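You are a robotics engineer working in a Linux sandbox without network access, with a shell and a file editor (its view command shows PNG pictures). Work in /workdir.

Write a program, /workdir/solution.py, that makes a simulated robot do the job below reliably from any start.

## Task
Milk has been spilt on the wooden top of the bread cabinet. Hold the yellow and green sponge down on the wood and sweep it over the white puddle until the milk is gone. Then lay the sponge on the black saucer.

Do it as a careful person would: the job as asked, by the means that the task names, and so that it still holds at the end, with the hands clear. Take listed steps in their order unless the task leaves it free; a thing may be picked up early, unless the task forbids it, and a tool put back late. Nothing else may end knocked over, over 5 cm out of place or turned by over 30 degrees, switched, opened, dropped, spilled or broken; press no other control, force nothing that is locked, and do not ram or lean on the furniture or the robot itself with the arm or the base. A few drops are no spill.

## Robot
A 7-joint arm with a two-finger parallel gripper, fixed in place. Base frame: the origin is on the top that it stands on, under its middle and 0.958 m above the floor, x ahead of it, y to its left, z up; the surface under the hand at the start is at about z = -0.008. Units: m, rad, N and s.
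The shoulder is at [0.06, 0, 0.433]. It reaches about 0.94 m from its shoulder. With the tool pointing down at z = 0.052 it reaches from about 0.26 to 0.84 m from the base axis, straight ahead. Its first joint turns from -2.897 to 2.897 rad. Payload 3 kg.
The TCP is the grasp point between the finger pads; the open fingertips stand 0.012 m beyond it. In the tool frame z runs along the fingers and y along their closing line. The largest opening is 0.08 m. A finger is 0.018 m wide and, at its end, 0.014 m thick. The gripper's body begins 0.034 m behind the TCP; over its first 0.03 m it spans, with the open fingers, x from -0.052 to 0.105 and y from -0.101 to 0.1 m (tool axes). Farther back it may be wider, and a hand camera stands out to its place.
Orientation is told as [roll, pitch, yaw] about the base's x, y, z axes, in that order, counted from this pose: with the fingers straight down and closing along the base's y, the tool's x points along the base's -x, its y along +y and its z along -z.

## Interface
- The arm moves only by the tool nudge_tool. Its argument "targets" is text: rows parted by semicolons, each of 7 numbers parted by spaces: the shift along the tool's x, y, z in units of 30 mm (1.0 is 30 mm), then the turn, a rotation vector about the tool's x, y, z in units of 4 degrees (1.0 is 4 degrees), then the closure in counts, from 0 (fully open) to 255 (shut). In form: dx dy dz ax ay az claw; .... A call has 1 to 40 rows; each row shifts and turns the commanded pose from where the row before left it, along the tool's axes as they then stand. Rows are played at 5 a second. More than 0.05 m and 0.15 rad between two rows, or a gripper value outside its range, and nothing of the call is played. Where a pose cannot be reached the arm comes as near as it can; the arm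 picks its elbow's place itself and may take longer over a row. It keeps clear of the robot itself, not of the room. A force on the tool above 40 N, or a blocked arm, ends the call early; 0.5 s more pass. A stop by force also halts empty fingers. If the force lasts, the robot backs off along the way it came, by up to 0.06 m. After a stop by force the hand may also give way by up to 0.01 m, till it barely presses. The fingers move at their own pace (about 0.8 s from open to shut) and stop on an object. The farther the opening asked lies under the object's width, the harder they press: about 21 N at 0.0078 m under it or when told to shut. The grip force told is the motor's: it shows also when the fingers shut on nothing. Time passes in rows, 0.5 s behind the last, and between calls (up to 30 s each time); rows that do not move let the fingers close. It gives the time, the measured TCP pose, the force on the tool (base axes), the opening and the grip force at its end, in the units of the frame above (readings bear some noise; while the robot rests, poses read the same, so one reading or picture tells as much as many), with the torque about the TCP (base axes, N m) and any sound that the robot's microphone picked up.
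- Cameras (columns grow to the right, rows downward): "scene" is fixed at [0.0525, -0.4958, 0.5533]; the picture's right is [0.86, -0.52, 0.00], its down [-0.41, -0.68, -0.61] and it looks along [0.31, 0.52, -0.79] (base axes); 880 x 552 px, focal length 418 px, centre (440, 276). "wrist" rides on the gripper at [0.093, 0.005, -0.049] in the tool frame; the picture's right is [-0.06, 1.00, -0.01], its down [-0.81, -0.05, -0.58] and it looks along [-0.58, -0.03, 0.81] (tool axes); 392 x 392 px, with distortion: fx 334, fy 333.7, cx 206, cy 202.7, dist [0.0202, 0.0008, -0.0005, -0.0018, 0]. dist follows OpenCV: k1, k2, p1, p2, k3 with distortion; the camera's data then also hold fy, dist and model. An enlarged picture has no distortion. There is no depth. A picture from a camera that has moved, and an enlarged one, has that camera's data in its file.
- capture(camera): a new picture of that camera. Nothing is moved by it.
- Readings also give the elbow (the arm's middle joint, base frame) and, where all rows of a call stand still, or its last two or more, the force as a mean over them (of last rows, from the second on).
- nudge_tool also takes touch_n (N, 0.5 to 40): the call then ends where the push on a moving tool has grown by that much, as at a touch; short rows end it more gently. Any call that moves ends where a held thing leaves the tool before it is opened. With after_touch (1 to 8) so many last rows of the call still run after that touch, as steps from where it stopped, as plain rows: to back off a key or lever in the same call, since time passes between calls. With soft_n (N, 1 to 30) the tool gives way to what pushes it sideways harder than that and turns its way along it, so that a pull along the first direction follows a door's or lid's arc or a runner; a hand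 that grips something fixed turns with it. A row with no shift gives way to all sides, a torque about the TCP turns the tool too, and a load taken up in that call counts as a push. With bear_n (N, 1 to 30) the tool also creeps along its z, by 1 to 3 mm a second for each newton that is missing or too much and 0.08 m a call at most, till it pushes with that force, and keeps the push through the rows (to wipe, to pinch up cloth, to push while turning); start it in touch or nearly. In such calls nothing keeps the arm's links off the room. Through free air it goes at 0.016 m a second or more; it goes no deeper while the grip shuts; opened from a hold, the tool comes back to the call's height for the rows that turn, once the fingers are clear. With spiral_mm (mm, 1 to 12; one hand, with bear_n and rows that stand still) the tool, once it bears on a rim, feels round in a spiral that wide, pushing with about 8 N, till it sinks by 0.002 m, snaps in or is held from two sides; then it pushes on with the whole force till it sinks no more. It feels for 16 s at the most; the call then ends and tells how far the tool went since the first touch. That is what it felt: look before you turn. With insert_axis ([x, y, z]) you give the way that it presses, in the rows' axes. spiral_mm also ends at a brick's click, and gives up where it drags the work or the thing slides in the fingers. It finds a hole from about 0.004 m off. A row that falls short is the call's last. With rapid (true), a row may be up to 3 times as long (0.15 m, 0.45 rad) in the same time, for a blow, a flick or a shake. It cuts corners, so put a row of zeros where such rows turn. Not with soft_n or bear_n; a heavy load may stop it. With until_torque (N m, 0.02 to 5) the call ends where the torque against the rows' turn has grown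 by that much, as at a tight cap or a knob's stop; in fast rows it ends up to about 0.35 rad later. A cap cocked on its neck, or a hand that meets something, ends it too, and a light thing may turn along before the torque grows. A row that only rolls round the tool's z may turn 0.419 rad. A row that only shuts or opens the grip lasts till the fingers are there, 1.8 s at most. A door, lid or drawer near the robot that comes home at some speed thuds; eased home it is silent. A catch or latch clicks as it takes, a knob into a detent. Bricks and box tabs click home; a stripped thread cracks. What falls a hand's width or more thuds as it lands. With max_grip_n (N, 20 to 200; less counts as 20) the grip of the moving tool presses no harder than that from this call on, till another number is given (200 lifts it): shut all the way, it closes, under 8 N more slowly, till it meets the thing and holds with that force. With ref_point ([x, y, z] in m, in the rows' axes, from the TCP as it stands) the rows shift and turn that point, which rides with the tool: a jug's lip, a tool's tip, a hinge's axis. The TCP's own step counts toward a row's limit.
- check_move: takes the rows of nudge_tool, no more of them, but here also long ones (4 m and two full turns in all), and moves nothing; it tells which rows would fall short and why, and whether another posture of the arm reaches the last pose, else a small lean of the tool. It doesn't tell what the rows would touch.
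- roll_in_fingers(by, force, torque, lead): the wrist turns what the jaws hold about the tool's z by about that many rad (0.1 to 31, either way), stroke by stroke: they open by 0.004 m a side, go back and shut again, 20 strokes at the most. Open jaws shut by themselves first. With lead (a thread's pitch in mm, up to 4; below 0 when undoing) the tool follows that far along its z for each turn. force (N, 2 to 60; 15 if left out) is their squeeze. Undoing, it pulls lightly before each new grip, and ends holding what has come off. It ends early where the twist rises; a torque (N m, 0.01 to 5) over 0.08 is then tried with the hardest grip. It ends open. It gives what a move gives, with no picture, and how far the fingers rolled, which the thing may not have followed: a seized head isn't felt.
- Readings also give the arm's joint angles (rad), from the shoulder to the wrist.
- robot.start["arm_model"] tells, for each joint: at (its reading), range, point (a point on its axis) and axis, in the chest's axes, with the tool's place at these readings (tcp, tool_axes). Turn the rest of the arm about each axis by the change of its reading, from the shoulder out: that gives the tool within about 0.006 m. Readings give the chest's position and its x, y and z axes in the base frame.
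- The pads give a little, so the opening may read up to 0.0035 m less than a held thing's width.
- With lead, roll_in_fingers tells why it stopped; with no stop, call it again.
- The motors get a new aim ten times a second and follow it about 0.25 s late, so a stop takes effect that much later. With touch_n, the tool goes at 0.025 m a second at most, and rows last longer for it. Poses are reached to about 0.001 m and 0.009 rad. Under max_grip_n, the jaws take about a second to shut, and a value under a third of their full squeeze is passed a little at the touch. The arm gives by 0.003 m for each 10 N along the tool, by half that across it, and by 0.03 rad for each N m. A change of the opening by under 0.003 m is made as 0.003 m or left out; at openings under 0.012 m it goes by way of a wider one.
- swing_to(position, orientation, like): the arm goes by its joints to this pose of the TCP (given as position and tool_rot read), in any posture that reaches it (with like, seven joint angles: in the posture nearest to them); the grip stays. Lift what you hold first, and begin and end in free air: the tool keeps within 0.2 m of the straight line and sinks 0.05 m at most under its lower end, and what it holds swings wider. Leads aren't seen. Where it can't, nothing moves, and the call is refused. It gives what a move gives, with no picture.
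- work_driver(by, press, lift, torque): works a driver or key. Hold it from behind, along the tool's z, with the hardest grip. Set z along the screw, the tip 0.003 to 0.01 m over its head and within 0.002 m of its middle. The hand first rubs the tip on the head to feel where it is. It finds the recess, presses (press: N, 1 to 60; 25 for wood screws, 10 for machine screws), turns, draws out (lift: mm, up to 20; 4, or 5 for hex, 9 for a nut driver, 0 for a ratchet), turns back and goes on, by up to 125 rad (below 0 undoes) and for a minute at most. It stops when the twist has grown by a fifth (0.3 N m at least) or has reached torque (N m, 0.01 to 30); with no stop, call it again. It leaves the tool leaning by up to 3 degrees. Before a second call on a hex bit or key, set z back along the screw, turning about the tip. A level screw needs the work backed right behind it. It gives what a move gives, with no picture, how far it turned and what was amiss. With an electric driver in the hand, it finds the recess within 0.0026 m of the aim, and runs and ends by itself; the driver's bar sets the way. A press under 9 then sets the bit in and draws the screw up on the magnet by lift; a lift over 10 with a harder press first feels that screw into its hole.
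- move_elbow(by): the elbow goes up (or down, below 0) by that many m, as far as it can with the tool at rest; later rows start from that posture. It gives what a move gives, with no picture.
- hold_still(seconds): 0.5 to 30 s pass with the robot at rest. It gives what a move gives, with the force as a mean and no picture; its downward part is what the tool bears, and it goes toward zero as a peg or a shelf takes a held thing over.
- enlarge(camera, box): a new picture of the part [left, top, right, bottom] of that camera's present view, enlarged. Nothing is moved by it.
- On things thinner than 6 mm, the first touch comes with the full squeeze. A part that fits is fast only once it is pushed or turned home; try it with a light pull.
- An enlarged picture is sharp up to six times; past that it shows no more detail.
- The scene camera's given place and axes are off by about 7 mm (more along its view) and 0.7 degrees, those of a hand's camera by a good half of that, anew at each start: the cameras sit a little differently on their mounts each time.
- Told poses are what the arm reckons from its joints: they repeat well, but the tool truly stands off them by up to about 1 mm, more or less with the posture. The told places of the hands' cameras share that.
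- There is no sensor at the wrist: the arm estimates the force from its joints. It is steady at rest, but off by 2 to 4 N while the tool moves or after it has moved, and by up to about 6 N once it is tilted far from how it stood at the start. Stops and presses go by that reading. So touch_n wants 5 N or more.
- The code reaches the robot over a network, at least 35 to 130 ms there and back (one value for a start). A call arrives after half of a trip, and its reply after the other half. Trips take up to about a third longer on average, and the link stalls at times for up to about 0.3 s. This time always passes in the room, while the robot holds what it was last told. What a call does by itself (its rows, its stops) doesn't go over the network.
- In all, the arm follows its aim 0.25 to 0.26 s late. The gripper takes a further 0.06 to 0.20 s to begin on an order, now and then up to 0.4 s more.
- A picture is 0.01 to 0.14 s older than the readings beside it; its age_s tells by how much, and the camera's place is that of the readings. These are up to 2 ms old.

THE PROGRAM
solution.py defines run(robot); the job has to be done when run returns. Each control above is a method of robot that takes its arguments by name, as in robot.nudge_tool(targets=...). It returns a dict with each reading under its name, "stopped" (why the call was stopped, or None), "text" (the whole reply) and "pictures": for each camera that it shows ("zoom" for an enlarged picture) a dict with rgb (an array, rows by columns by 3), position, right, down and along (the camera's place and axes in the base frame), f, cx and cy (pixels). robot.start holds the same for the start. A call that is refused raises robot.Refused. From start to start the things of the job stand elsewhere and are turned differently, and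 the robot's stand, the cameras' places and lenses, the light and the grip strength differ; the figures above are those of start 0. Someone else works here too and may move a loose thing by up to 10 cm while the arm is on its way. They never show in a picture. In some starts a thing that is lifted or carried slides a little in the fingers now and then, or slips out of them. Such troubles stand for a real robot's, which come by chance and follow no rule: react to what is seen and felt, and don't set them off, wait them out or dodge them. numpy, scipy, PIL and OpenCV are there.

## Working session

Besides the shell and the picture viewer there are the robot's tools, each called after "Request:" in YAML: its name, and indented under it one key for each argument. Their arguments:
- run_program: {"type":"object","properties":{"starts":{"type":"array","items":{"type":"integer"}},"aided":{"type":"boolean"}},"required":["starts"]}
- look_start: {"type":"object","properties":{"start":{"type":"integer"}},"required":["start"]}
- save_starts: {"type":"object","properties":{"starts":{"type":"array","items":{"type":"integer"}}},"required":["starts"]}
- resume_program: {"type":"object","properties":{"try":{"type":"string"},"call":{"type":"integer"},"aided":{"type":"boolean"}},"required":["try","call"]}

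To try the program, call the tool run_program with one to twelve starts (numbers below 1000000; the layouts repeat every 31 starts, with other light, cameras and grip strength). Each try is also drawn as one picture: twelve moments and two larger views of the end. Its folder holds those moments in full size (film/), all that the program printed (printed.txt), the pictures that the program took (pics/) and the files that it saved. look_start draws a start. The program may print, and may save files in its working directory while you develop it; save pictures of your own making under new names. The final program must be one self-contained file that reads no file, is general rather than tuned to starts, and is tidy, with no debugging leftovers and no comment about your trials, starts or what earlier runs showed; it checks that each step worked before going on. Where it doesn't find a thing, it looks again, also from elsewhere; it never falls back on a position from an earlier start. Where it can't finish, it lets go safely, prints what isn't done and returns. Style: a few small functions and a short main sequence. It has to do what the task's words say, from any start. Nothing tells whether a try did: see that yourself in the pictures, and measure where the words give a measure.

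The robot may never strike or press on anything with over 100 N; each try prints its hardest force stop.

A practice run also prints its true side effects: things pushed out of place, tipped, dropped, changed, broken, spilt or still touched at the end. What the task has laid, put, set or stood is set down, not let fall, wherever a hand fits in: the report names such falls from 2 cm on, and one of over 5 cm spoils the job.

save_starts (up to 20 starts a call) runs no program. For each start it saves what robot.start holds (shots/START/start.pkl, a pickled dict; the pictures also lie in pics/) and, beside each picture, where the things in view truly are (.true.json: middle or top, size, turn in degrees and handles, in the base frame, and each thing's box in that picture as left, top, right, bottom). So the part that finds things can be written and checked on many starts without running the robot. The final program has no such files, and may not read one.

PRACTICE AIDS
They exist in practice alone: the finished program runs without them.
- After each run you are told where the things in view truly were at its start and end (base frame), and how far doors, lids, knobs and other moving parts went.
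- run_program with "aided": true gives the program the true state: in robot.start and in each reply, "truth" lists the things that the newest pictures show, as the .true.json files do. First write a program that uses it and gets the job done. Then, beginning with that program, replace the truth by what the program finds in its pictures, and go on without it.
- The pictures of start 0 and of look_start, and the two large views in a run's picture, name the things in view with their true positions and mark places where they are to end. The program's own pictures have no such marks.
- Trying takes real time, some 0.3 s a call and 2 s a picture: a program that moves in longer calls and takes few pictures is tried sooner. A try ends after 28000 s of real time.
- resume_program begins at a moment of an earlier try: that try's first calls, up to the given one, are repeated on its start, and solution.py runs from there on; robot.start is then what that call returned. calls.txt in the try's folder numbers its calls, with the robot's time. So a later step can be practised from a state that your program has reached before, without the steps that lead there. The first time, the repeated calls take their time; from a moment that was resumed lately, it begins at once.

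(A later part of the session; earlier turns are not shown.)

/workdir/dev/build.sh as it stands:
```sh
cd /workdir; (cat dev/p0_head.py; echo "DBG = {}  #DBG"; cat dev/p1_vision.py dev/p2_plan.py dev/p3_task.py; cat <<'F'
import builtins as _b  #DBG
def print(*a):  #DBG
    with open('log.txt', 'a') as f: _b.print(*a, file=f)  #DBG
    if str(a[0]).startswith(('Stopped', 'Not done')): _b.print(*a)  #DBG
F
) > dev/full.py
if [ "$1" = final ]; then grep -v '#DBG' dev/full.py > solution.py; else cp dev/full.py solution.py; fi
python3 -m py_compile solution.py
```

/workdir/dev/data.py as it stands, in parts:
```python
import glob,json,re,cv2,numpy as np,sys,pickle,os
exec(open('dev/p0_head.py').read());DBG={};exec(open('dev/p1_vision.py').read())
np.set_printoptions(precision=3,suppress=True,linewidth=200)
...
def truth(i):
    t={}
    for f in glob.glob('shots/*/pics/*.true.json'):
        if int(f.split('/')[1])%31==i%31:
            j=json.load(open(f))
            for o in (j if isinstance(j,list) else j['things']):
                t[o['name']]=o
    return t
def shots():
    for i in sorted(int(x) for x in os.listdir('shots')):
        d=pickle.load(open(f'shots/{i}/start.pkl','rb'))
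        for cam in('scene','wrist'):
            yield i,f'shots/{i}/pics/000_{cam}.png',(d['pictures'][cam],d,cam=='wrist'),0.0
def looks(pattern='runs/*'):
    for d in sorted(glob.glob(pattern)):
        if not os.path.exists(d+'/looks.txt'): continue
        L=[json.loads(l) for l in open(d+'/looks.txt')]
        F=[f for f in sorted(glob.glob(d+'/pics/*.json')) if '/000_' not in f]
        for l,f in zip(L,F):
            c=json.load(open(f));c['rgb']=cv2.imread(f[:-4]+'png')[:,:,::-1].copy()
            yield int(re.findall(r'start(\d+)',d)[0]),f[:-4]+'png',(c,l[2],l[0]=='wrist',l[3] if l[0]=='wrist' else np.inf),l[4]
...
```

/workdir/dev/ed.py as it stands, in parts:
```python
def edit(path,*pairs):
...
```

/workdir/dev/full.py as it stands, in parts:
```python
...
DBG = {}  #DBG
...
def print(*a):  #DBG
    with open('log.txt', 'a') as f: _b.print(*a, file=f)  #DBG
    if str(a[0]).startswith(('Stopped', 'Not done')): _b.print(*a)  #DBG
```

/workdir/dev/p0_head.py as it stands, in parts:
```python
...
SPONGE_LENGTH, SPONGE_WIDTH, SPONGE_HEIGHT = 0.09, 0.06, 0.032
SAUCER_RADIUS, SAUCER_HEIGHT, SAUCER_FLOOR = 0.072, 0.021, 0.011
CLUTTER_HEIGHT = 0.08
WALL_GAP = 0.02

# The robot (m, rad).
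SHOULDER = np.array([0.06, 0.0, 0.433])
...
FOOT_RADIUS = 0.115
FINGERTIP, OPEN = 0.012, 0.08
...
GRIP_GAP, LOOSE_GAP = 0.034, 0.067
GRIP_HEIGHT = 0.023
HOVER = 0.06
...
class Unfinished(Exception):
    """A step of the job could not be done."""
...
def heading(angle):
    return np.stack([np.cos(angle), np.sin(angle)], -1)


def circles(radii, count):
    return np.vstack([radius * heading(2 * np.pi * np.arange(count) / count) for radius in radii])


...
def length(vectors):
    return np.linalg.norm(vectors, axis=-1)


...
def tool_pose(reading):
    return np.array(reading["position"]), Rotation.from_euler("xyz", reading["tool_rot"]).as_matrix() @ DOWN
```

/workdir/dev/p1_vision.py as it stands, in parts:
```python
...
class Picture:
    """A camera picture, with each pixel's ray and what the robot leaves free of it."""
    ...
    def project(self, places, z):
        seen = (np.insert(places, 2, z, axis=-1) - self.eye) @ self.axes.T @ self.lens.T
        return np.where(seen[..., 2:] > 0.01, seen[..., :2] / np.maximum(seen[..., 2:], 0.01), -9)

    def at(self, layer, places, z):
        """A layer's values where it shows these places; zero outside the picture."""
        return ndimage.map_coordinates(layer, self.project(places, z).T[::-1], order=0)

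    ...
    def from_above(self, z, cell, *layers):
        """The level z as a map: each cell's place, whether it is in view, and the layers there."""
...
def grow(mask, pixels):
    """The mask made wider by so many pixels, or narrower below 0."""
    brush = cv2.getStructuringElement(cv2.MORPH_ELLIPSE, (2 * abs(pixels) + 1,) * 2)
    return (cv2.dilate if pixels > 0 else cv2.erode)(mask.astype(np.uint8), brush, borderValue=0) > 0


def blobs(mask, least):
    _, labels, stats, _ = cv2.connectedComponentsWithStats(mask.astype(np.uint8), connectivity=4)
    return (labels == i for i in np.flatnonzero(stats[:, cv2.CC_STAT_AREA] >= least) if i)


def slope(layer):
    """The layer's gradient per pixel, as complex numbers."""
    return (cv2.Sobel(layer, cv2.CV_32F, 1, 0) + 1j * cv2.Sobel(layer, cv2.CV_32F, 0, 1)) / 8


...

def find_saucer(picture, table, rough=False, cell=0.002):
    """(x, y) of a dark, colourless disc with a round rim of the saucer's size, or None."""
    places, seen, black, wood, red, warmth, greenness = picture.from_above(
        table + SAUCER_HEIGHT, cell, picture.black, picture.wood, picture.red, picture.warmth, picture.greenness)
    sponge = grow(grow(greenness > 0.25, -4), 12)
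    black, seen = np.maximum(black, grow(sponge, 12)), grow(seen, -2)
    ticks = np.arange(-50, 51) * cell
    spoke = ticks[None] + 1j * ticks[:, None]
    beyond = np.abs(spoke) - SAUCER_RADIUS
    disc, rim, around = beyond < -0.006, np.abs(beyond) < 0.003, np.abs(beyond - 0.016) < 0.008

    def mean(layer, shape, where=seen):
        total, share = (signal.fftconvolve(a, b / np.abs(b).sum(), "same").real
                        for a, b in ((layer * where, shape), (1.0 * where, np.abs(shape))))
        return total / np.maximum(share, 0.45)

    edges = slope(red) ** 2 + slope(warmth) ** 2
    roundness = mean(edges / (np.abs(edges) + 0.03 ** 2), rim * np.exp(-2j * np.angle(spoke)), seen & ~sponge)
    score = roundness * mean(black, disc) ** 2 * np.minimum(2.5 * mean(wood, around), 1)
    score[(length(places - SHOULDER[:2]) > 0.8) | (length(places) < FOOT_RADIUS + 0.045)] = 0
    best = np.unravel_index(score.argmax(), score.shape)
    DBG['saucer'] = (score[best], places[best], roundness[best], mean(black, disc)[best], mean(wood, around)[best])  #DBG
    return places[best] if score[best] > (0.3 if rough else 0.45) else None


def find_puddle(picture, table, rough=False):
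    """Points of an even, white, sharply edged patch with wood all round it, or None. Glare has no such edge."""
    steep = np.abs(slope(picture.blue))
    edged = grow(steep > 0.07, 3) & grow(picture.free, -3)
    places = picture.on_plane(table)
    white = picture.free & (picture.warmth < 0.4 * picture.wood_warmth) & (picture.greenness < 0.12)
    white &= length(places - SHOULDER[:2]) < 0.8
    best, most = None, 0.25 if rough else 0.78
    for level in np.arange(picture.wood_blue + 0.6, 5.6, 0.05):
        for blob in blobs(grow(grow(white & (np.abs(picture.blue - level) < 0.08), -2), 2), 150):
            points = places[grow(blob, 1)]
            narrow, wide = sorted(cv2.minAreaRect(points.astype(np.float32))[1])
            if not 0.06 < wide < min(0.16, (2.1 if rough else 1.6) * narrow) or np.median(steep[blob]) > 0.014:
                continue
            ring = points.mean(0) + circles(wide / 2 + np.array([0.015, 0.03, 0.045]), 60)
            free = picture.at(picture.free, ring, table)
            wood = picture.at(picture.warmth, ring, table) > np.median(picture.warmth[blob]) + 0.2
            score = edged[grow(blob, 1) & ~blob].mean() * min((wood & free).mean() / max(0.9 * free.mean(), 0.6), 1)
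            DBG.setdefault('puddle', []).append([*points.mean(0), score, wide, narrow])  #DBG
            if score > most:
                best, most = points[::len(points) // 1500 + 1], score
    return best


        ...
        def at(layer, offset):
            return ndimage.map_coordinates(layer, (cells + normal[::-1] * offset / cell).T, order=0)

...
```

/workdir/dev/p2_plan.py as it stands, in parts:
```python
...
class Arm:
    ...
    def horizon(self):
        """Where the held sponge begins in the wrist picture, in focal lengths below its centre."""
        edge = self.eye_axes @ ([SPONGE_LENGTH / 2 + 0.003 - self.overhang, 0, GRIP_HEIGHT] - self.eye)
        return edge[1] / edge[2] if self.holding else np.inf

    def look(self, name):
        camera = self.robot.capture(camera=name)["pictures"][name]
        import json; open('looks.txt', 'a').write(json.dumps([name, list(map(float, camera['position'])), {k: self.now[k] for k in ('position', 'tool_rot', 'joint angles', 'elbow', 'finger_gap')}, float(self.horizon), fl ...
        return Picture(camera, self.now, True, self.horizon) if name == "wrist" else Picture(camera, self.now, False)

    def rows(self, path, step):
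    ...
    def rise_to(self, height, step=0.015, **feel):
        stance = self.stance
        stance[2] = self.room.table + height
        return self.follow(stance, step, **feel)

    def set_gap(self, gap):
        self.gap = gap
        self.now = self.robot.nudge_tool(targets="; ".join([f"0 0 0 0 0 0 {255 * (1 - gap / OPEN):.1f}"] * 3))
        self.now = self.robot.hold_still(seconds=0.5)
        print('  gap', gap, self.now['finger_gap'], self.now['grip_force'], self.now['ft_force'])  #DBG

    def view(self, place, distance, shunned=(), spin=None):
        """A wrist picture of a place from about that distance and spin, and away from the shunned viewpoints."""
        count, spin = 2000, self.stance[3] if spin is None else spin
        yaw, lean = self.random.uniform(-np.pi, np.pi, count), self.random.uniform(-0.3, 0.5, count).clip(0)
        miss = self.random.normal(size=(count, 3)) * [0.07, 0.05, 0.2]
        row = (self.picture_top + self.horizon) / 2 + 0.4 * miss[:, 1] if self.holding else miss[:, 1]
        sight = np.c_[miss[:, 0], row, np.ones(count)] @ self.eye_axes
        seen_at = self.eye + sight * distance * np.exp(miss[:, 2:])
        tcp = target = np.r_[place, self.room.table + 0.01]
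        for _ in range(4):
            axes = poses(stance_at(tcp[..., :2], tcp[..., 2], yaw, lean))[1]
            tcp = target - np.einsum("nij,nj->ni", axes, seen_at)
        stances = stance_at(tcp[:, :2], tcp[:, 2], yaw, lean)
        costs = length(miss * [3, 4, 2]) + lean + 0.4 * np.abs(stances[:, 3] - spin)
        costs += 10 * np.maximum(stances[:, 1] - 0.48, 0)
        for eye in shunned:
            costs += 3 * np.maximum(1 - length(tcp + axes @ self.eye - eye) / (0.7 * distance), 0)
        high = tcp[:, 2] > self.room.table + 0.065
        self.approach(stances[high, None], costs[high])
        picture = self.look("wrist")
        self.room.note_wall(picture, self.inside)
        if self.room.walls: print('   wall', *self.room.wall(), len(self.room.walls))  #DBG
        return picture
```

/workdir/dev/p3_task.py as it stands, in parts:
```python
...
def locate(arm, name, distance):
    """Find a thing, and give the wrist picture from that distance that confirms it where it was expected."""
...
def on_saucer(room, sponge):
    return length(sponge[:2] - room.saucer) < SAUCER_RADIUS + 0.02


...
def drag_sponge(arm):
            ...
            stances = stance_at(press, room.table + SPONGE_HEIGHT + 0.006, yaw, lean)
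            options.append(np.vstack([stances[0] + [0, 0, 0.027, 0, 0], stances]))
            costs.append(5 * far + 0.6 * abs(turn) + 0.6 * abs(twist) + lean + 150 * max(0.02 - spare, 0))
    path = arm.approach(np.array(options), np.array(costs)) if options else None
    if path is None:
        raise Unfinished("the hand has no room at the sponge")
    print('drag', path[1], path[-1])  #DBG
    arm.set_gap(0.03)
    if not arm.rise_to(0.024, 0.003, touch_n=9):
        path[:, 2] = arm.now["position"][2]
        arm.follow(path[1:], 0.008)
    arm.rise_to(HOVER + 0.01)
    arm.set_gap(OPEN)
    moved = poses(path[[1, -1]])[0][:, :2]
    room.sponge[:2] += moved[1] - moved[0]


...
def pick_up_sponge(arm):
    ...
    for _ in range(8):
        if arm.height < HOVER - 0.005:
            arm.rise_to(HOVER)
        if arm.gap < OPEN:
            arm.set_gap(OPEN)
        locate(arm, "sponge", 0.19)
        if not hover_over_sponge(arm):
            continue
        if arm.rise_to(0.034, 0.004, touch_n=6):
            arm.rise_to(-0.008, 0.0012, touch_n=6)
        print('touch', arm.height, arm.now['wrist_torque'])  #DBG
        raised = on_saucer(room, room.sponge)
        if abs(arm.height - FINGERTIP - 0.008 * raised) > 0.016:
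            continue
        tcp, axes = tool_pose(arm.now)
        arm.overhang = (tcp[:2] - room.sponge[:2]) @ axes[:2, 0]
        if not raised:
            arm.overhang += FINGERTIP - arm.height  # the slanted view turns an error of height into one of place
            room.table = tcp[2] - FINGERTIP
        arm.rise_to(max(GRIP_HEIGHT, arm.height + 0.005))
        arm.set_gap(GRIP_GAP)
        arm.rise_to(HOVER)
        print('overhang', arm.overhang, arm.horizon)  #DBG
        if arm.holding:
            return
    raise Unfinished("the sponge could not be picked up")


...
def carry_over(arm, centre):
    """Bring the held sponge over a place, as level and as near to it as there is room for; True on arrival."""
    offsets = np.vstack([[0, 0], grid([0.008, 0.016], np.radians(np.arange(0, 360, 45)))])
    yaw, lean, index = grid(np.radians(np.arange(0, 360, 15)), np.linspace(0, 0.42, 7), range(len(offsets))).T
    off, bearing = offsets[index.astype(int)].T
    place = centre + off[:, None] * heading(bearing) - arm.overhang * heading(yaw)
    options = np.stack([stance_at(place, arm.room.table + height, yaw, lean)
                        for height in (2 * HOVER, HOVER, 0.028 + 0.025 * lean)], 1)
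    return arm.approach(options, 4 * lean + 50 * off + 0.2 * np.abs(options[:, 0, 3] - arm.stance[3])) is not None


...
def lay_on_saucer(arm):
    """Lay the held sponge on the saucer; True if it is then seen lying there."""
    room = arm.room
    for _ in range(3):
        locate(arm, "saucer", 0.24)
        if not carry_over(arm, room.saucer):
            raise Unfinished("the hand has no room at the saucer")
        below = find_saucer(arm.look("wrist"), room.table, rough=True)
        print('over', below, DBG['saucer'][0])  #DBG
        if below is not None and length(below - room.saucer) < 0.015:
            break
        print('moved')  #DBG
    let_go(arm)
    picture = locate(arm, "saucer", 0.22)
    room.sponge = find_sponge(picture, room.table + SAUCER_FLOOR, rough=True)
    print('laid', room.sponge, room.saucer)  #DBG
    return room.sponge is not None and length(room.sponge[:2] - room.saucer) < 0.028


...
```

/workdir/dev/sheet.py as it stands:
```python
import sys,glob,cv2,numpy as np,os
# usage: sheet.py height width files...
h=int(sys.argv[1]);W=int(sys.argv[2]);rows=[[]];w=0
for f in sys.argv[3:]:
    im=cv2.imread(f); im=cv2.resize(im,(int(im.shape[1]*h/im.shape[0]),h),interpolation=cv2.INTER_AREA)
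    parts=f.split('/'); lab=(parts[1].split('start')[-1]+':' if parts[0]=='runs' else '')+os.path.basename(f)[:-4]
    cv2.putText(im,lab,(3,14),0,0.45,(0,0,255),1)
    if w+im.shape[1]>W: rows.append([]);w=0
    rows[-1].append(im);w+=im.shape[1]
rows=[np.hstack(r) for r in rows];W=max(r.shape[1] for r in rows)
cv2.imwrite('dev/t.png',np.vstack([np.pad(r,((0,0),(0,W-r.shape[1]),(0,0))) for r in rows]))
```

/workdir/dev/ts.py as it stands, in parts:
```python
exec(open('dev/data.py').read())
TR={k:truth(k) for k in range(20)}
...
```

View /workdir/dev/t.png

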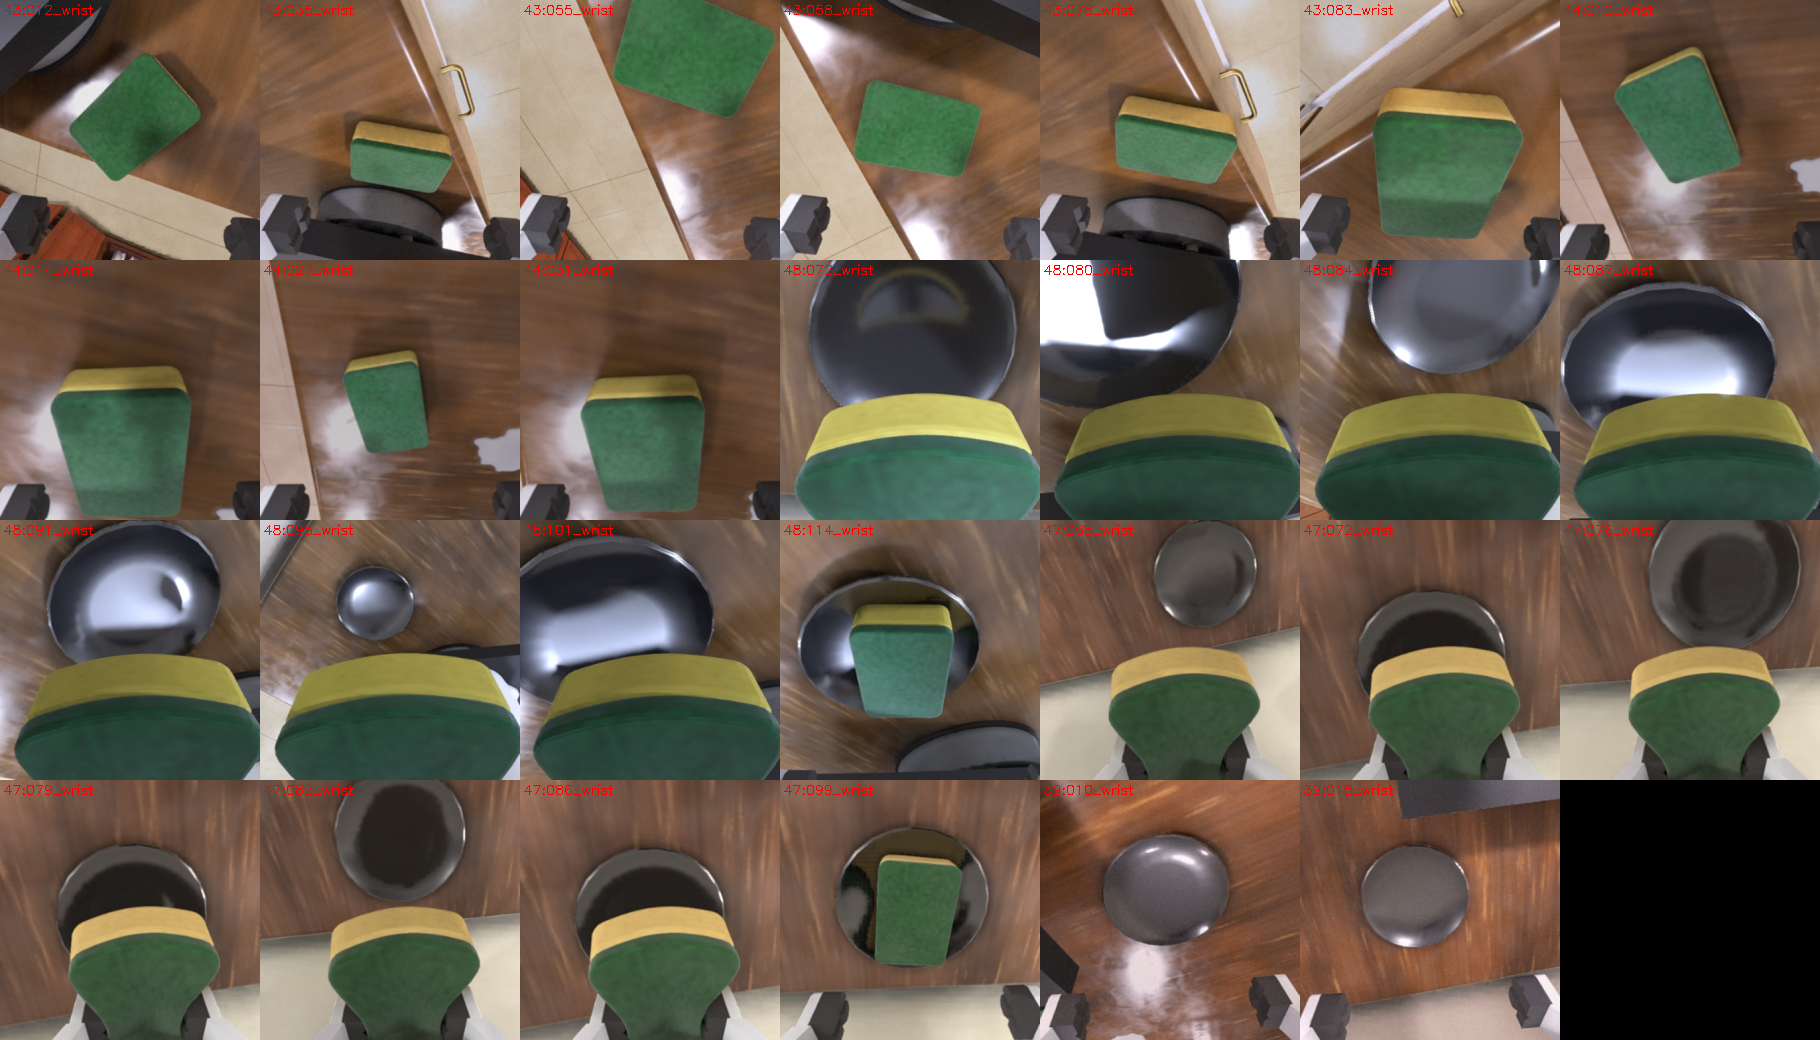

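```bash
cd /workdir && for d in runs/008_* runs/01[014]_*; do grep -A8 '^drag' $d/log.txt | grep -E "^drag|touch_n|^  t" | sed -e 's/q \[.*//' | head -3 | cut -c1-110 | sed "s|^|${d#runs/} |"; done; cat > dev/tsa.py <<'E'
exec(open('dev/data.py').read())
TR={k:truth(k) for k in range(20)}
src=open('dev/p1_vision.py').read();src=src[src.index('def find_saucer'):src.index('def find_puddle')]
V=[]
for a,b in [('picture.black','0.45'),('np.maximum(picture.black,0.7*picture.grey)','0.45'),('np.maximum(picture.black|(picture.red<picture.wood_blue+picture.wood_warmth-0.7),0.7*picture.grey)','0.45')]:
    exec(src.replace('picture.black',a).replace('share, 0.45','share, '+b));V.append(find_saucer)
R=[]
for i,f,a,table in itertools.chain(shots(),looks()):
    p=Picture(*a);t=np.array(TR[i%31]['saucer']['centre'])
    vis=p.at(p.free,t[:2]+circles([0.072],40),0.015).mean();r=[]
    for v in V:
        v(p,table);r+=[DBG['saucer'][0],length(DBG['saucer'][1]-t[:2])]
    R.append((f,vis,np.array(r)))
pickle.dump(R,open('/tmp/sa.pkl','wb'))
for f,vis,r in R:
    lim=0.045 if 'scene' in f else 0.025
    if (vis>0.3 and r[::2].min()<0.5 and 'runs' in f and 'wrist' in f) or ((r[1::2]>lim)&(r[::2]>0.27)).any(): print(f,'%.2f'%vis,r)
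E
timeout 560 python3 dev/tsa.py
```

```text
008_start1 drag [0.88  0.263 0.038 2.871 0.3  ] [0.88  0.263 0.038 1.971 0.3  ]
008_start1   t29 14 {'touch_n': 9} [0.879 0.263 0.032 2.876 0.301] F [0.3, -0.4, 5.0] g 0.0299 0.0 
008_start1   t37 36 {} [0.883 0.263 0.032 1.974 0.295] F [-3.7, 1.6, 6.2] g 0.0299 0.0 
008_start12 drag [-1.805  0.194  0.038  3.138  0.3  ] [-1.148  0.246  0.038  1.881  0.3  ]
008_start12   t23 14 {'touch_n': 9} [-1.804  0.194  0.04   3.139  0.3  ] F [-0.2, 0.6, 6.2] g 0.0304 0.2 
008_start12   t32 50 {} [-1.268  0.226  0.04   2.128  0.309] F [-3.7, 2.0, 11.3] g 0.0304 0.1 
010_start17 drag [-1.79   0.218  0.038 -0.602  0.4  ] [-1.611  0.246  0.038 -0.781  0.4  ]
010_start17   t33 14 {'touch_n': 9} [-1.787  0.22   0.036 -0.6    0.397] F [-1.5, 2.9, 5.8] g 0.03 0.0 
010_start17   t35 8 {} [-1.616  0.244  0.036 -0.782  0.406] F [-5.6, 5.4, 6.2] g 0.0296 0.1 
011_start32 drag [0.892 0.263 0.038 2.852 0.4  ] [0.892 0.263 0.038 1.652 0.4  ]
011_start32   t28 14 {'touch_n': 9} [0.893 0.264 0.031 2.848 0.398] F [0.7, -1.4, 7.2] g 0.0294 0.1 
011_start32   t36 48 {} [0.894 0.263 0.031 1.85  0.398] F [-2.3, 3.3, 7.4] g 0.0291 0.0 
014_start43 drag [-1.766  0.193  0.038  3.504  0.3  ] [-1.673  0.239  0.038  3.411  0.3  ]
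014_start43   t34 14 {'touch_n': 9} [-1.765  0.193  0.04   3.504  0.3  ] F [0.3, -1.0, 8.3] g 0.0299 0.1 
014_start43   t36 7 {} [-1.675  0.237  0.041  3.407  0.31 ] F [-1.4, 2.3, 9.4] g 0.0299 0.0 
014_start47 drag [-1.728  0.187  0.038  3.189  0.4  ] [-1.555  0.257  0.038  3.016  0.4  ]
014_start47   t19 14 {'touch_n': 9} [-1.729  0.188  0.04   3.187  0.403] F [0.2, 0.1, 6.9] g 0.0302 0.1 
014_start47   t22 11 {} [-1.558  0.255  0.04   3.018  0.402] F [-2.8, 5.2, 10.9] g 0.0302 0.1 
014_start48 drag [-1.809  0.209  0.038  2.157  0.6  ] [-1.711  0.254  0.038  2.059  0.6  ]
014_start48   t26 14 {'touch_n': 9} [-1.811  0.21   0.039  2.159  0.592] F [-1.0, 1.4, 6.2] g 0.0298 0.2 
014_start48   t28 7 {} [-1.711  0.251  0.039  2.057  0.606] F [-2.3, 7.1, 9.1] g 0.0295 0.1 
014_start63 drag [0.862 0.264 0.038 2.101 0.15 ] [0.862 0.264 0.038 3.001 0.15 ]
014_start63   t29 14 {'touch_n': 9} [0.864 0.265 0.032 2.101 0.146] F [-1.5, 0.1, 6.2] g 0.0294 0.0 
014_start63   t37 36 {} [0.861 0.264 0.032 2.993 0.15 ] F [0.0, 1.3, 5.2] g 0.0295 0.0 
shots/2/pics/000_wrist.png 0.38 [0.235 0.022 0.271 0.022 0.353 0.026]
shots/12/pics/000_wrist.png 0.00 [0.383 0.332 0.383 0.332 0.383 0.332]
shots/35/pics/000_wrist.png 0.35 [0.287 0.264 0.287 0.264 0.287 0.264]
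shots/48/pics/000_wrist.png 0.00 [0.255 0.682 0.331 0.682 0.392 0.754]
shots/50/pics/000_wrist.png 0.30 [0.394 0.243 0.394 0.243 0.394 0.243]
shots/79/pics/000_scene.png 0.17 [0.323 0.428 0.323 0.428 0.323 0.428]
shots/79/pics/000_wrist.png 0.00 [0.168 0.779 0.278 0.779 0.278 0.779]
shots/80/pics/000_scene.png 1.00 [0.688 0.056 0.688 0.056 0.709 0.058]
shots/104/pics/000_wrist.png 0.00 [0.34  0.601 0.34  0.601 0.34  0.601]
runs/011_start32/pics/074_wrist.png 0.00 [0.182 0.55  0.301 0.553 0.301 0.553]
runs/011_start34/pics/003_wrist.png 0.00 [0.236 0.788 0.236 0.788 0.364 0.788]
runs/011_start34/pics/007_wrist.png 0.00 [0.27  0.752 0.314 0.752 0.435 0.752]
runs/011_start34/pics/011_wrist.png 0.00 [0.212 0.723 0.231 0.723 0.334 0.722]
runs/011_start34/pics/015_wrist.png 0.00 [0.231 0.756 0.231 0.756 0.353 0.756]
runs/011_start34/pics/019_wrist.png 0.00 [0.282 0.694 0.353 0.36  0.361 0.598]
runs/011_start34/pics/023_wrist.png 0.00 [0.305 0.744 0.305 0.744 0.413 0.735]
runs/011_start34/pics/035_wrist.png 0.00 [0.293 0.899 0.293 0.899 0.293 0.899]
runs/011_start34/pics/052_wrist.png 0.23 [0.349 0.142 0.349 0.142 0.349 0.142]
runs/011_start35/pics/003_wrist.png 0.20 [0.305 0.299 0.305 0.299 0.305 0.299]
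runs/011_start36/pics/007_wrist.png 0.00 [0.483 0.914 0.483 0.914 0.483 0.914]
runs/011_start36/pics/011_wrist.png 0.38 [0.331 0.009 0.331 0.009 0.331 0.009]
runs/011_start36/pics/015_wrist.png 0.00 [0.577 0.893 0.577 0.893 0.577 0.893]
runs/011_start36/pics/019_wrist.png 0.00 [0.597 0.851 0.597 0.851 0.597 0.851]
runs/011_start36/pics/032_wrist.png 0.00 [0.406 0.911 0.406 0.911 0.431 0.775]
runs/011_start36/pics/033_wrist.png 0.00 [0.411 0.911 0.411 0.911 0.463 0.777]
runs/011_start36/pics/034_wrist.png 0.00 [0.404 0.909 0.404 0.909 0.443 0.775]
runs/011_start36/pics/035_wrist.png 0.00 [0.39  0.911 0.39  0.911 0.438 0.775]
runs/011_start36/pics/037_wrist.png 0.00 [0.383 0.912 0.383 0.912 0.444 0.777]
runs/011_start36/pics/038_wrist.png 0.00 [0.402 0.911 0.402 0.911 0.444 0.777]
runs/011_start36/pics/039_wrist.png 0.00 [0.395 0.911 0.395 0.911 0.444 0.775]
runs/011_start36/pics/043_wrist.png 0.00 [0.343 0.757 0.351 0.757 0.453 0.737]
runs/011_start36/pics/044_wrist.png 0.00 [0.343 0.757 0.355 0.737 0.456 0.737]
runs/011_start36/pics/049_wrist.png 0.00 [0.416 0.69  0.416 0.69  0.418 0.688]
runs/011_start36/pics/053_wrist.png 0.00 [0.383 0.775 0.401 0.775 0.461 0.776]
runs/011_start37/pics/010_wrist.png 0.07 [0.275 0.195 0.275 0.195 0.275 0.195]
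runs/011_start38/pics/010_wrist.png 0.00 [0.273 0.396 0.289 0.396 0.289 0.396]
runs/011_start39/pics/022_wrist.png 0.00 [0.308 0.306 0.308 0.306 0.316 0.306]
runs/011_start39/pics/033_wrist.png 0.00 [0.311 0.307 0.311 0.307 0.313 0.307]
runs/011_start39/pics/106_wrist.png 0.00 [0.423 0.934 0.423 0.934 0.431 0.934]
runs/011_start39/pics/110_wrist.png 0.00 [0.359 0.946 0.433 0.946 0.45  0.948]
runs/011_start39/pics/134_wrist.png 0.00 [0.446 0.899 0.563 0.899 0.563 0.899]
runs/011_start39/pics/152_wrist.png 0.00 [0.328 1.064 0.364 1.064 0.364 1.064]
runs/011_start39/pics/160_wrist.png 0.00 [0.336 0.997 0.397 0.997 0.4   0.982]
runs/011_start4/pics/003_wrist.png 0.12 [0.3 0.3 0.3 0.3 0.3 0.3]
runs/011_start40/pics/015_wrist.png 0.00 [0.358 0.423 0.358 0.423 0.358 0.423]
runs/011_start41/pics/003_wrist.png 0.00 [0.303 0.566 0.303 0.566 0.303 0.566]
runs/014_start39/pics/007_wrist.png 0.00 [0.452 0.595 0.452 0.595 0.458 0.594]
runs/014_start39/pics/010_wrist.png 1.00 [0.356 0.017 0.367 0.017 0.369 0.017]
runs/014_start39/pics/032_wrist.png 0.00 [0.299 0.306 0.299 0.306 0.307 0.306]
runs/014_start39/pics/037_wrist.png 0.00 [0.312 0.308 0.312 0.308 0.318 0.308]
runs/014_start43/pics/012_wrist.png 0.00 [0.314 0.511 0.314 0.511 0.314 0.511]
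runs/014_start43/pics/035_wrist.png 0.00 [0.368 0.462 0.368 0.462 0.368 0.462]
runs/014_start43/pics/055_wrist.png 0.00 [0.359 0.439 0.359 0.439 0.359 0.439]
runs/014_start43/pics/058_wrist.png 0.00 [0.267 0.438 0.272 0.542 0.272 0.542]
runs/014_start43/pics/078_wrist.png 0.00 [0.377 0.474 0.377 0.474 0.377 0.474]
runs/014_start43/pics/083_wrist.png 0.00 [0.355 0.472 0.355 0.472 0.355 0.472]
runs/014_start44/pics/003_wrist.png 0.38 [0.319 0.008 0.32  0.008 0.321 0.008]
runs/014_start44/pics/031_wrist.png 0.00 [0.291 0.308 0.291 0.308 0.291 0.308]
runs/014_start46/pics/012_wrist.png 0.23 [0.305 0.209 0.305 0.209 0.305 0.209]
runs/014_start47/pics/010_wrist.png 0.90 [0.574 0.029 0.574 0.029 0.577 0.031]
runs/014_start47/pics/072_wrist.png 0.40 [0.156 0.004 0.156 0.004 0.156 0.004]
runs/014_start47/pics/079_wrist.png 0.40 [0.224 0.002 0.224 0.002 0.224 0.002]
runs/014_start47/pics/086_wrist.png 0.40 [0.178 0.004 0.178 0.004 0.178 0.004]
runs/014_start48/pics/072_wrist.png 0.65 [0.531 0.037 0.531 0.037 0.531 0.037]
runs/014_start48/pics/080_wrist.png 0.45 [0.488 0.011 0.631 0.011 0.632 0.011]
runs/014_start48/pics/087_wrist.png 0.60 [0.149 0.006 0.279 0.006 0.279 0.006]
runs/014_start48/pics/091_wrist.png 1.00 [0.283 0.008 0.415 0.008 0.415 0.008]
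runs/014_start48/pics/101_wrist.png 0.47 [0.196 0.009 0.338 0.008 0.339 0.008]
runs/014_start50/pics/048_wrist.png 0.47 [0.44  0.004 0.44  0.004 0.44  0.004]
runs/014_start62/pics/010_wrist.png 0.45 [0.537 0.026 0.537 0.026 0.537 0.026]
runs/014_start63/pics/012_wrist.png 0.47 [0.344 0.019 0.344 0.019 0.352 0.019]
runs/014_start63/pics/033_wrist.png 0.33 [0.261 0.136 0.261 0.136 0.261 0.136]
runs/014_start63/pics/066_wrist.png 0.00 [0.147 0.571 0.315 0.573 0.315 0.573]
```

```bash
cd /workdir && cat > dev/ov.py <<'E'
exec(open('dev/data.py').read())
want=sys.argv[1:];out=[]
for w in want:
  for i,f,a,table in looks('runs/'+w.split(':')[0]):
    if '/'+w.split(':')[1] not in f.split('pics')[1]: continue
    p=Picture(*a);t=np.array(truth(i)['saucer']['centre']);find_saucer(p,table);s=DBG['saucer']
    im=(np.exp(np.dstack([p.blue,p.green,p.red]))-8).clip(0,255).astype(np.uint8);im[~p.free]//=3
    for c,z,col in((t[:2],t[2]+0.0105,(0,255,0)),(s[1],table+SAUCER_HEIGHT,(0,0,255))):
        for u in p.project(c+circles([SAUCER_RADIUS],60),z): cv2.circle(im,tuple(int(x) for x in u),1,col,-1)
    print(w,np.hstack(s),t,table,p.eye,a[0]['age_s'])
    n='/tmp/'+w.replace(':','_')+'.png';cv2.imwrite(n,im);out.append(n)
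os.system('python3 dev/sheet.py 392 1600 '+' '.join(out))
E
python3 dev/ov.py 014_start48:072 014_start48:084 014_start47:010 014_start62:010 014_start39:010 014_start39:007 011_start36:019 014_start47:079; grep -B6 '0.194 0.13 \] \[0.531' runs/014_start48/log.txt | cut -c1-200
```

```text
014_start48:072 [0.531 0.194 0.13  0.579 0.957 0.605] [0.223 0.153 0.005] -0.0056 [0.2   0.13  0.187] 0.117
014_start48:084 [0.872 0.232 0.152 0.909 0.98  0.876] [0.223 0.153 0.005] -0.0056 [0.283 0.243 0.176] 0.103
014_start47:010 [ 0.574  0.28  -0.128  0.576  0.998  0.517] [ 0.304 -0.111  0.009] 0.0 [-0.066 -0.271  0.152] 0.044
014_start62:010 [ 0.537  0.246 -0.048  0.537  1.     0.666] [ 0.265 -0.03   0.003] 0.0 [-0.049 -0.321  0.15 ] 0.014
014_start39:010 [0.356 0.128 0.32  0.441 0.899 0.827] [0.145 0.316 0.002] 0.0 [0.023 0.345 0.217] 0.027
014_start39:007 [ 0.452  0.396 -0.224  0.457  0.994  0.638] [0.145 0.316 0.002] 0.0 [0.466 0.328 0.302] 0.028
011_start36:019 [ 0.597  0.7   -0.214  0.597  1.     0.609] [0.225 0.492 0.005] 0.0 [0.279 0.081 0.372] 0.025
014_start47:079 [ 0.224  0.302 -0.112  0.68   0.574  0.902] [ 0.304 -0.111  0.009] 0.002 [ 0.226 -0.123  0.185] 0.026
  t99 6 {} [-0.814  0.389  0.17   0.002 -0.002] F [-1.0, 0.5, 0.3] g 0.0357 8.2 q [-0.8  0.2 -0.   2.7 -0.   0.2 -0. ]  []
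   wall [0.723 0.691] 0.42544102101576464 1
doubtful 0
   route [-0.814  0.389  0.17   0.002 -0.002] [0.777 0.276 0.122 0.114 0.156] firm 0.086 0.015 0.020 loose 1.000 True
  t105 23 {} [0.78  0.276 0.123 0.113 0.153] F [0.6, -1.4, 1.2] g 0.0357 8.4 q [ 0.2  0.2  0.4  2.9 -0.7  0.2  0.4]  []
   wall [0.723 0.691] 0.42544102101576464 1
locate saucer [0.222 0.146] -> [0.194 0.13 ] [0.531 0.194 0.13  0.579 0.957 0.605]
```

View /workdir/dev/t.png

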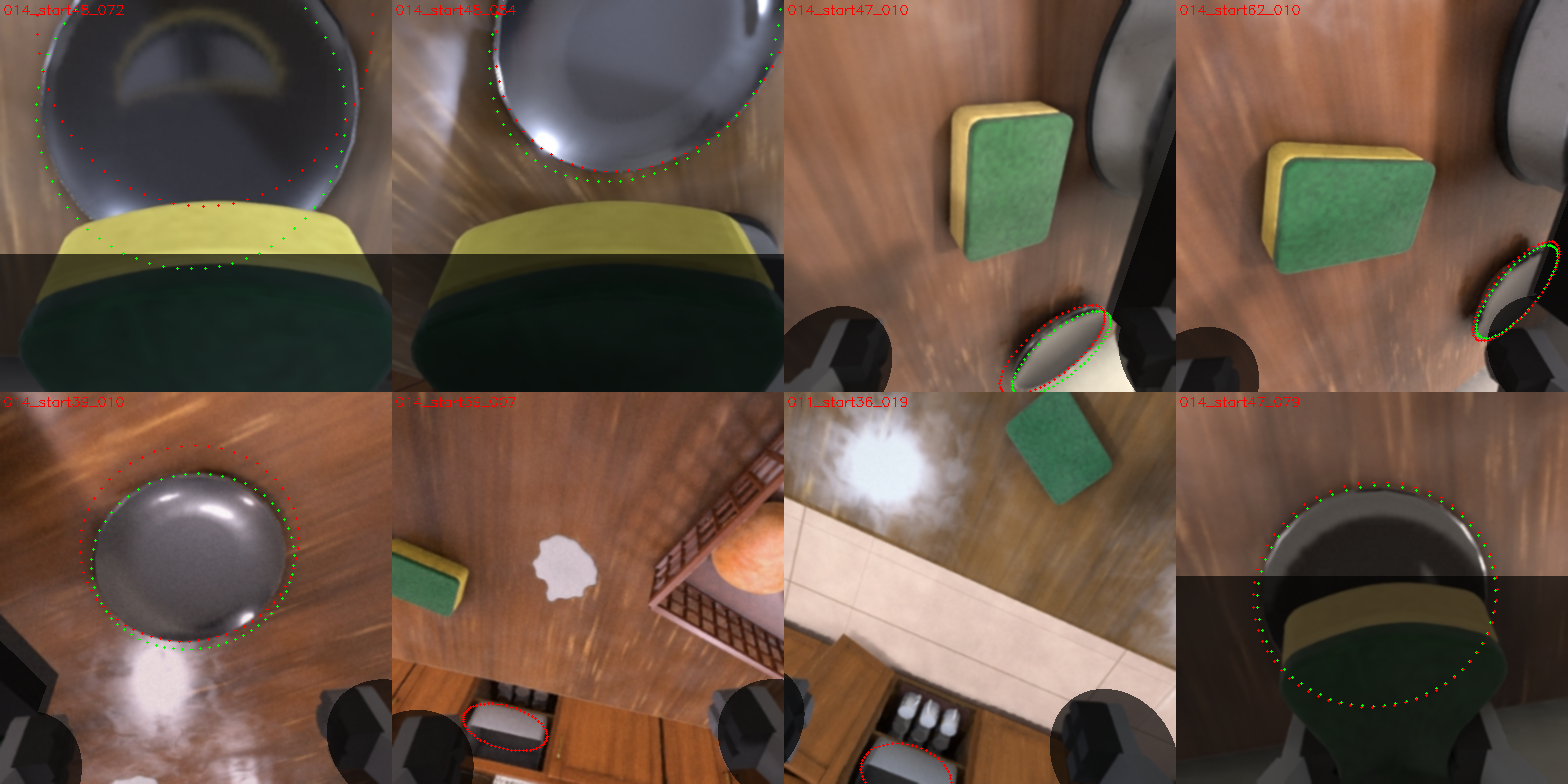

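```bash
cd /workdir && grep -n "held_edge\|touch_n=12" dev/p*.py; cat > dev/te.py <<'E'
exec(open('dev/data.py').read())
last=None
for i,f,a,table in looks():
    if not np.isfinite(a[3]): continue
    d=f.split('/pics')[0]
    p=Picture(*a);tcp,axes=tool_pose(a[1])
    face=max(blobs(grow(p.greenness>0.12,-2),2000),key=np.sum)
    whole=max(blobs(grow(p.lime>0.25,-2),2000),key=np.sum)
    eye=(p.eye-tcp)@axes
    def edge(m,z):
        r=p.rays[m]@axes;return np.percentile(eye[0]+r[:,0]*(z-eye[2])/r[:,2],99.8)
    if d!=last:
        L=open(d+'/log.txt').read().split('\n');k=[j for j,l in enumerate(L) if l.startswith('touch')][-1]
        st=np.array(re.findall(r'\} \[([^\]]*)\]',L[k-1])[0].split(),float)
        o=(SHOULDER[:2]+st[1]*heading(st[0])-np.array(truth(i)['sponge']['centre'][:2]))@-heading(st[0]+st[3])
        est=float(re.findall(r'overhang (\S+)','\n'.join(L))[-1])
        print('\n%-18s true %3.0f est %3.0f |'%(d[5:],o*1000,est*1000),end='');last=d
    print(' %.0f/%.0f'%(1000*edge(face,-0.002),1000*edge(whole,0.023)),end='')
E
python3 dev/te.py
```

```text
011_start31        true  20 est  13 | 42/37 42/37 43/37 43/38 42/36
011_start32        true  18 est  10 | 41/41 41/40 42/40 41/40
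011_start34        true  11 est   8 | 48/42 48/42 48/42 48/42
011_start35        true   7 est  16 | 39/14 39/19 39/36
011_start36        true  13 est   9 | 46/39 45/39 45/39
011_start37        true  14 est   6 | 48/43 48/43 48/44
011_start38        true  12 est   6 | 42/39 43/39 42/38
011_start39        true  21 est  10 | 42/36 41/36 42/36 41/35
011_start4         true   6 est  13 | 39/37 39/37 39/37
011_start40        true   5 est   6 | 48/45 49/45 48/45
011_start41        true   2 est  -4 | 48/44 49/44 49/45
011_start42        true   5 est   7 | 47/44 47/44 47/43
014_start36        true  14 est  10 | 45/38 46/39 46/39 45/39
014_start39        true  19 est   9 | 43/38 43/38 44/38
014_start43        true  -4 est   3 | 46/42 46/42 46/42
014_start44        true  11 est  13 | 38/33 37/33 37/33
014_start45        true  12 est  12 | 38/37 38/37 39/37
014_start46        true   3 est  10 | 43/40 43/40 43/41
014_start47        true -24 est  -2 | 53/47 52/46 53/48 53/47 53/47 53/47 53/47
014_start48        true  49 est  11 | 52/50 53/51 53/51 53/51 53/50 53/50 53/51 52/50
014_start49        true   8 est   9 | 38/38 38/38 38/38
014_start50        true   7 est  -8 | 54/48 54/48 54/48
014_start62        true  13 est  12 | 40/37 40/37 40/38
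014_start63        true   8 est  13 | 36/34 36/34 36/33
```

```bash
cd /workdir && python3 - <<'E'
import sys;sys.path.insert(0,'dev')
from ed import edit
edit('dev/p1_vision.py',
(("def find_saucer","def find_puddle"),'''def find_overhang(picture, reading):
    """How far the held sponge's middle lies beyond the TCP, by the near edge of its green face, or None."""
    face = max(blobs(grow(picture.greenness > 0.12, -2), 8000), key=np.sum, default=None)
    if face is None:
        return None
    tcp, axes = tool_pose(reading)
    eye, rays = (picture.eye - tcp) @ axes, picture.rays[face] @ axes
    return SQUEEZED_LENGTH / 2 - np.percentile(eye[0] - eye[2] * rays[:, 0] / rays[:, 2], 99.8)


def find_saucer(picture, table, rough=False, cell=0.002):
    """(x, y) of a dark, colourless disc with a round rim of the saucer's size, or None."""
    glossy_black = np.maximum(picture.black, 0.7 * picture.grey)
    places, seen, black, wood, red, warmth, greenness = picture.from_above(
        table + SAUCER_HEIGHT, cell, glossy_black, picture.wood, picture.red, picture.warmth, picture.greenness)
    sponge = grow(grow(greenness > 0.25, -4), 12)
    black, seen = np.maximum(black, grow(sponge, 12)), grow(seen, -2)
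    ticks = np.arange(-50, 51) * cell
    spoke = ticks[None] + 1j * ticks[:, None]
    beyond = np.abs(spoke) - SAUCER_RADIUS

    def mean(layer, shape, where=seen, least_share=0.3):
        total, share = (signal.fftconvolve(a, b / np.abs(b).sum(), "same").real
                        for a, b in ((layer * where, shape), (1.0 * where, np.abs(shape))))
        return total / np.maximum(share, least_share)

    edges = slope(red) ** 2 + slope(warmth) ** 2
    edges /= np.abs(edges) + 0.03 ** 2
    rims = [(np.abs(beyond - extra) < 0.003) * np.exp(-2j * np.angle(spoke)) for extra in (-0.004, 0, 0.003)]
    roundness = np.max([mean(edges, rim, seen & ~sponge, 0.45) for rim in rims], 0)
    darkness, on_wood = mean(black, beyond < -0.008), mean(wood, np.abs(beyond - 0.016) < 0.008)
    score = roundness * darkness ** 2 * np.minimum(2.5 * on_wood, 1)
    score[(length(places - SHOULDER[:2]) > 0.8) | (length(places) < FOOT_RADIUS + 0.045)] = 0
    if picture.on_hand:
        score[length(places - picture.eye[:2]) > 0.1 + picture.eye[2]] *= 0.5
    best = np.unravel_index(score.argmax(), score.shape)
    DBG['saucer'] = (score[best], places[best], roundness[best], darkness[best], on_wood[best])  #DBG
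    return places[best] if score[best] > (0.3 if rough else 0.45) else None


'''))
edit('dev/p0_head.py',("SAUCER_RADIUS, SAUCER_HEIGHT, SAUCER_FLOOR","SQUEEZED_LENGTH = 0.1\nSAUCER_RADIUS, SAUCER_HEIGHT, SAUCER_FLOOR"))
edit('dev/p2_plan.py',("[SPONGE_LENGTH / 2 + 0.003 - self.overhang, 0, GRIP_HEIGHT]","[SQUEEZED_LENGTH / 2 + 0.003 - self.overhang, 0, GRIP_HEIGHT]"),
("""    def look(self, name):
""",'''    def look(self, name):
        """A new picture. The wrist's also tells where a held sponge has slid to in the fingers."""
'''),
("""        return Picture(camera, self.now, True, self.horizon) if name == "wrist" else Picture(camera, self.now, False)
""","""        picture = Picture(camera, self.now, name == "wrist")
        if picture.on_hand and self.holding:
            self.overhang = np.clip(find_overhang(picture, self.now) or self.overhang, -0.015, 0.03)
            picture = Picture(camera, self.now, True, self.horizon)
            print('   held', self.overhang)  #DBG
        import json; open('looks.txt', 'a').write(json.dumps([name, list(map(float, camera['position'])), {k: self.now[k] for k in ('position', 'tool_rot', 'joint angles', 'elbow', 'finger_gap')}, float(self.horizon), float(self.room.table)], default=list) + '\\n')  #DBG
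        return picture
"""),
(("        import json; open(","        picture = Picture(camera, self.now, name =="),""),
("costs = length(miss * [3, 4, 2])","costs = length(miss * [3, 4, 3])"))
edit('dev/p3_task.py',
("if not arm.rise_to(0.024, 0.003, touch_n=9):","if not arm.rise_to(0.016, 0.003, touch_n=12):"),
('locate(arm, "saucer", 0.24)','locate(arm, "saucer", 0.27)'),
("for height in (2 * HOVER, HOVER,","for height in (0.13, HOVER,"),
(("        if arm.rise_to(0.034, 0.004, touch_n=6):","    raise Unfinished(\"the sponge could not be picked"),"""        if arm.rise_to(0.034, 0.004, touch_n=9):
            arm.rise_to(-0.015, 0.0012, touch_n=9)
        print('touch', arm.height, arm.now['wrist_torque'])  #DBG
        tcp, axes = tool_pose(arm.now)
        if not on_saucer(room, room.sponge):
            if abs(tcp[2] - FINGERTIP) > TABLE_DOUBT:
                continue
            room.table = tcp[2] - FINGERTIP
        arm.overhang = (tcp[:2] - room.sponge[:2]) @ axes[:2, 0]
        arm.rise_to(max(GRIP_HEIGHT, arm.height + 0.005))
        arm.set_gap(GRIP_GAP)
        arm.rise_to(HOVER)
        if arm.holding:
            arm.look("wrist")
            print('overhang', arm.overhang, arm.horizon)  #DBG
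            return
"""))
edit('dev/p0_head.py',("WALL_GAP = 0.02","WALL_GAP = 0.02\nTABLE_DOUBT = 0.02"))
E
sh dev/build.sh; cat > dev/tsa.py <<'E'
exec(open('dev/data.py').read())
TR={k:truth(k) for k in range(20)};S=[]
for i,f,a,table in itertools.chain(looks('runs/014*'),shots()):
    if len(a)>3 and np.isfinite(a[3]):
        p=Picture(*a[:3]);o=find_overhang(p,a[1]);tcp,axes=tool_pose(a[1])
        if o is None: print('no face',f);continue
        e=p.axes@(tcp+axes@[0.053-o,0,GRIP_HEIGHT]-p.eye);a=(*a[:3],e[1]/e[2])
    p=Picture(*a);t=np.array(TR[i%31]['saucer']['centre'])
    vis=p.at(p.free,t[:2]+circles([0.072],40),0.015).mean()
    find_saucer(p,table);s,e=DBG['saucer'][0],length(DBG['saucer'][1]-t[:2])
    lim=0.045 if 'scene' in f else 0.025
    if 'runs' in f and vis>0.5: S.append((s,e))
    if (vis>0.45 and s<0.5) or (e>lim and s>0.3): print(f,'vis %.2f score %.2f err %.3f'%(vis,s,e),flush=True)
print(np.percentile(S,[0,10,50,90,100],axis=0))
E
timeout 570 python3 dev/tsa.py
```

```text
runs/014_start39/pics/032_wrist.png vis 0.00 score 0.31 err 0.305
runs/014_start39/pics/037_wrist.png vis 0.00 score 0.40 err 0.304
runs/014_start43/pics/012_wrist.png vis 0.00 score 0.33 err 0.509
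runs/014_start43/pics/035_wrist.png vis 0.00 score 0.53 err 0.474
runs/014_start43/pics/055_wrist.png vis 0.00 score 0.37 err 0.439
runs/014_start43/pics/078_wrist.png vis 0.00 score 0.47 err 0.476
runs/014_start43/pics/083_wrist.png vis 0.00 score 0.36 err 0.472
runs/014_start44/pics/014_wrist.png vis 0.00 score 0.31 err 0.291
runs/014_start44/pics/031_wrist.png vis 0.00 score 0.33 err 0.298
runs/014_start47/pics/010_wrist.png vis 0.90 score 0.36 err 0.026
runs/014_start48/pics/034_wrist.png vis 0.00 score 0.37 err 0.457
runs/014_start49/pics/056_wrist.png vis 0.00 score 0.32 err 0.424
runs/014_start62/pics/010_wrist.png vis 0.45 score 0.33 err 0.032
runs/014_start62/pics/015_wrist.png vis 0.00 score 0.31 err 0.301
runs/014_start63/pics/066_wrist.png vis 0.00 score 0.32 err 0.568
shots/7/pics/000_wrist.png vis 1.00 score 0.46 err 0.041
shots/9/pics/000_wrist.png vis 0.42 score 0.39 err 0.548
shots/44/pics/000_wrist.png vis 0.00 score 0.30 err 0.494
shots/46/pics/000_wrist.png vis 1.00 score 0.42 err 0.007
shots/48/pics/000_wrist.png vis 0.00 score 0.35 err 0.683
shots/50/pics/000_wrist.png vis 0.30 score 0.41 err 0.227
shots/79/pics/000_scene.png vis 0.17 score 0.36 err 0.439
shots/80/pics/000_scene.png vis 1.00 score 0.80 err 0.053
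shots/104/pics/000_wrist.png vis 0.00 score 0.35 err 0.601
shots/106/pics/000_wrist.png vis 0.00 score 0.31 err 0.496
[[0.359 0.   ]
 [0.788 0.003]
 [0.872 0.006]
 [0.915 0.012]
 [0.956 0.026]]
```

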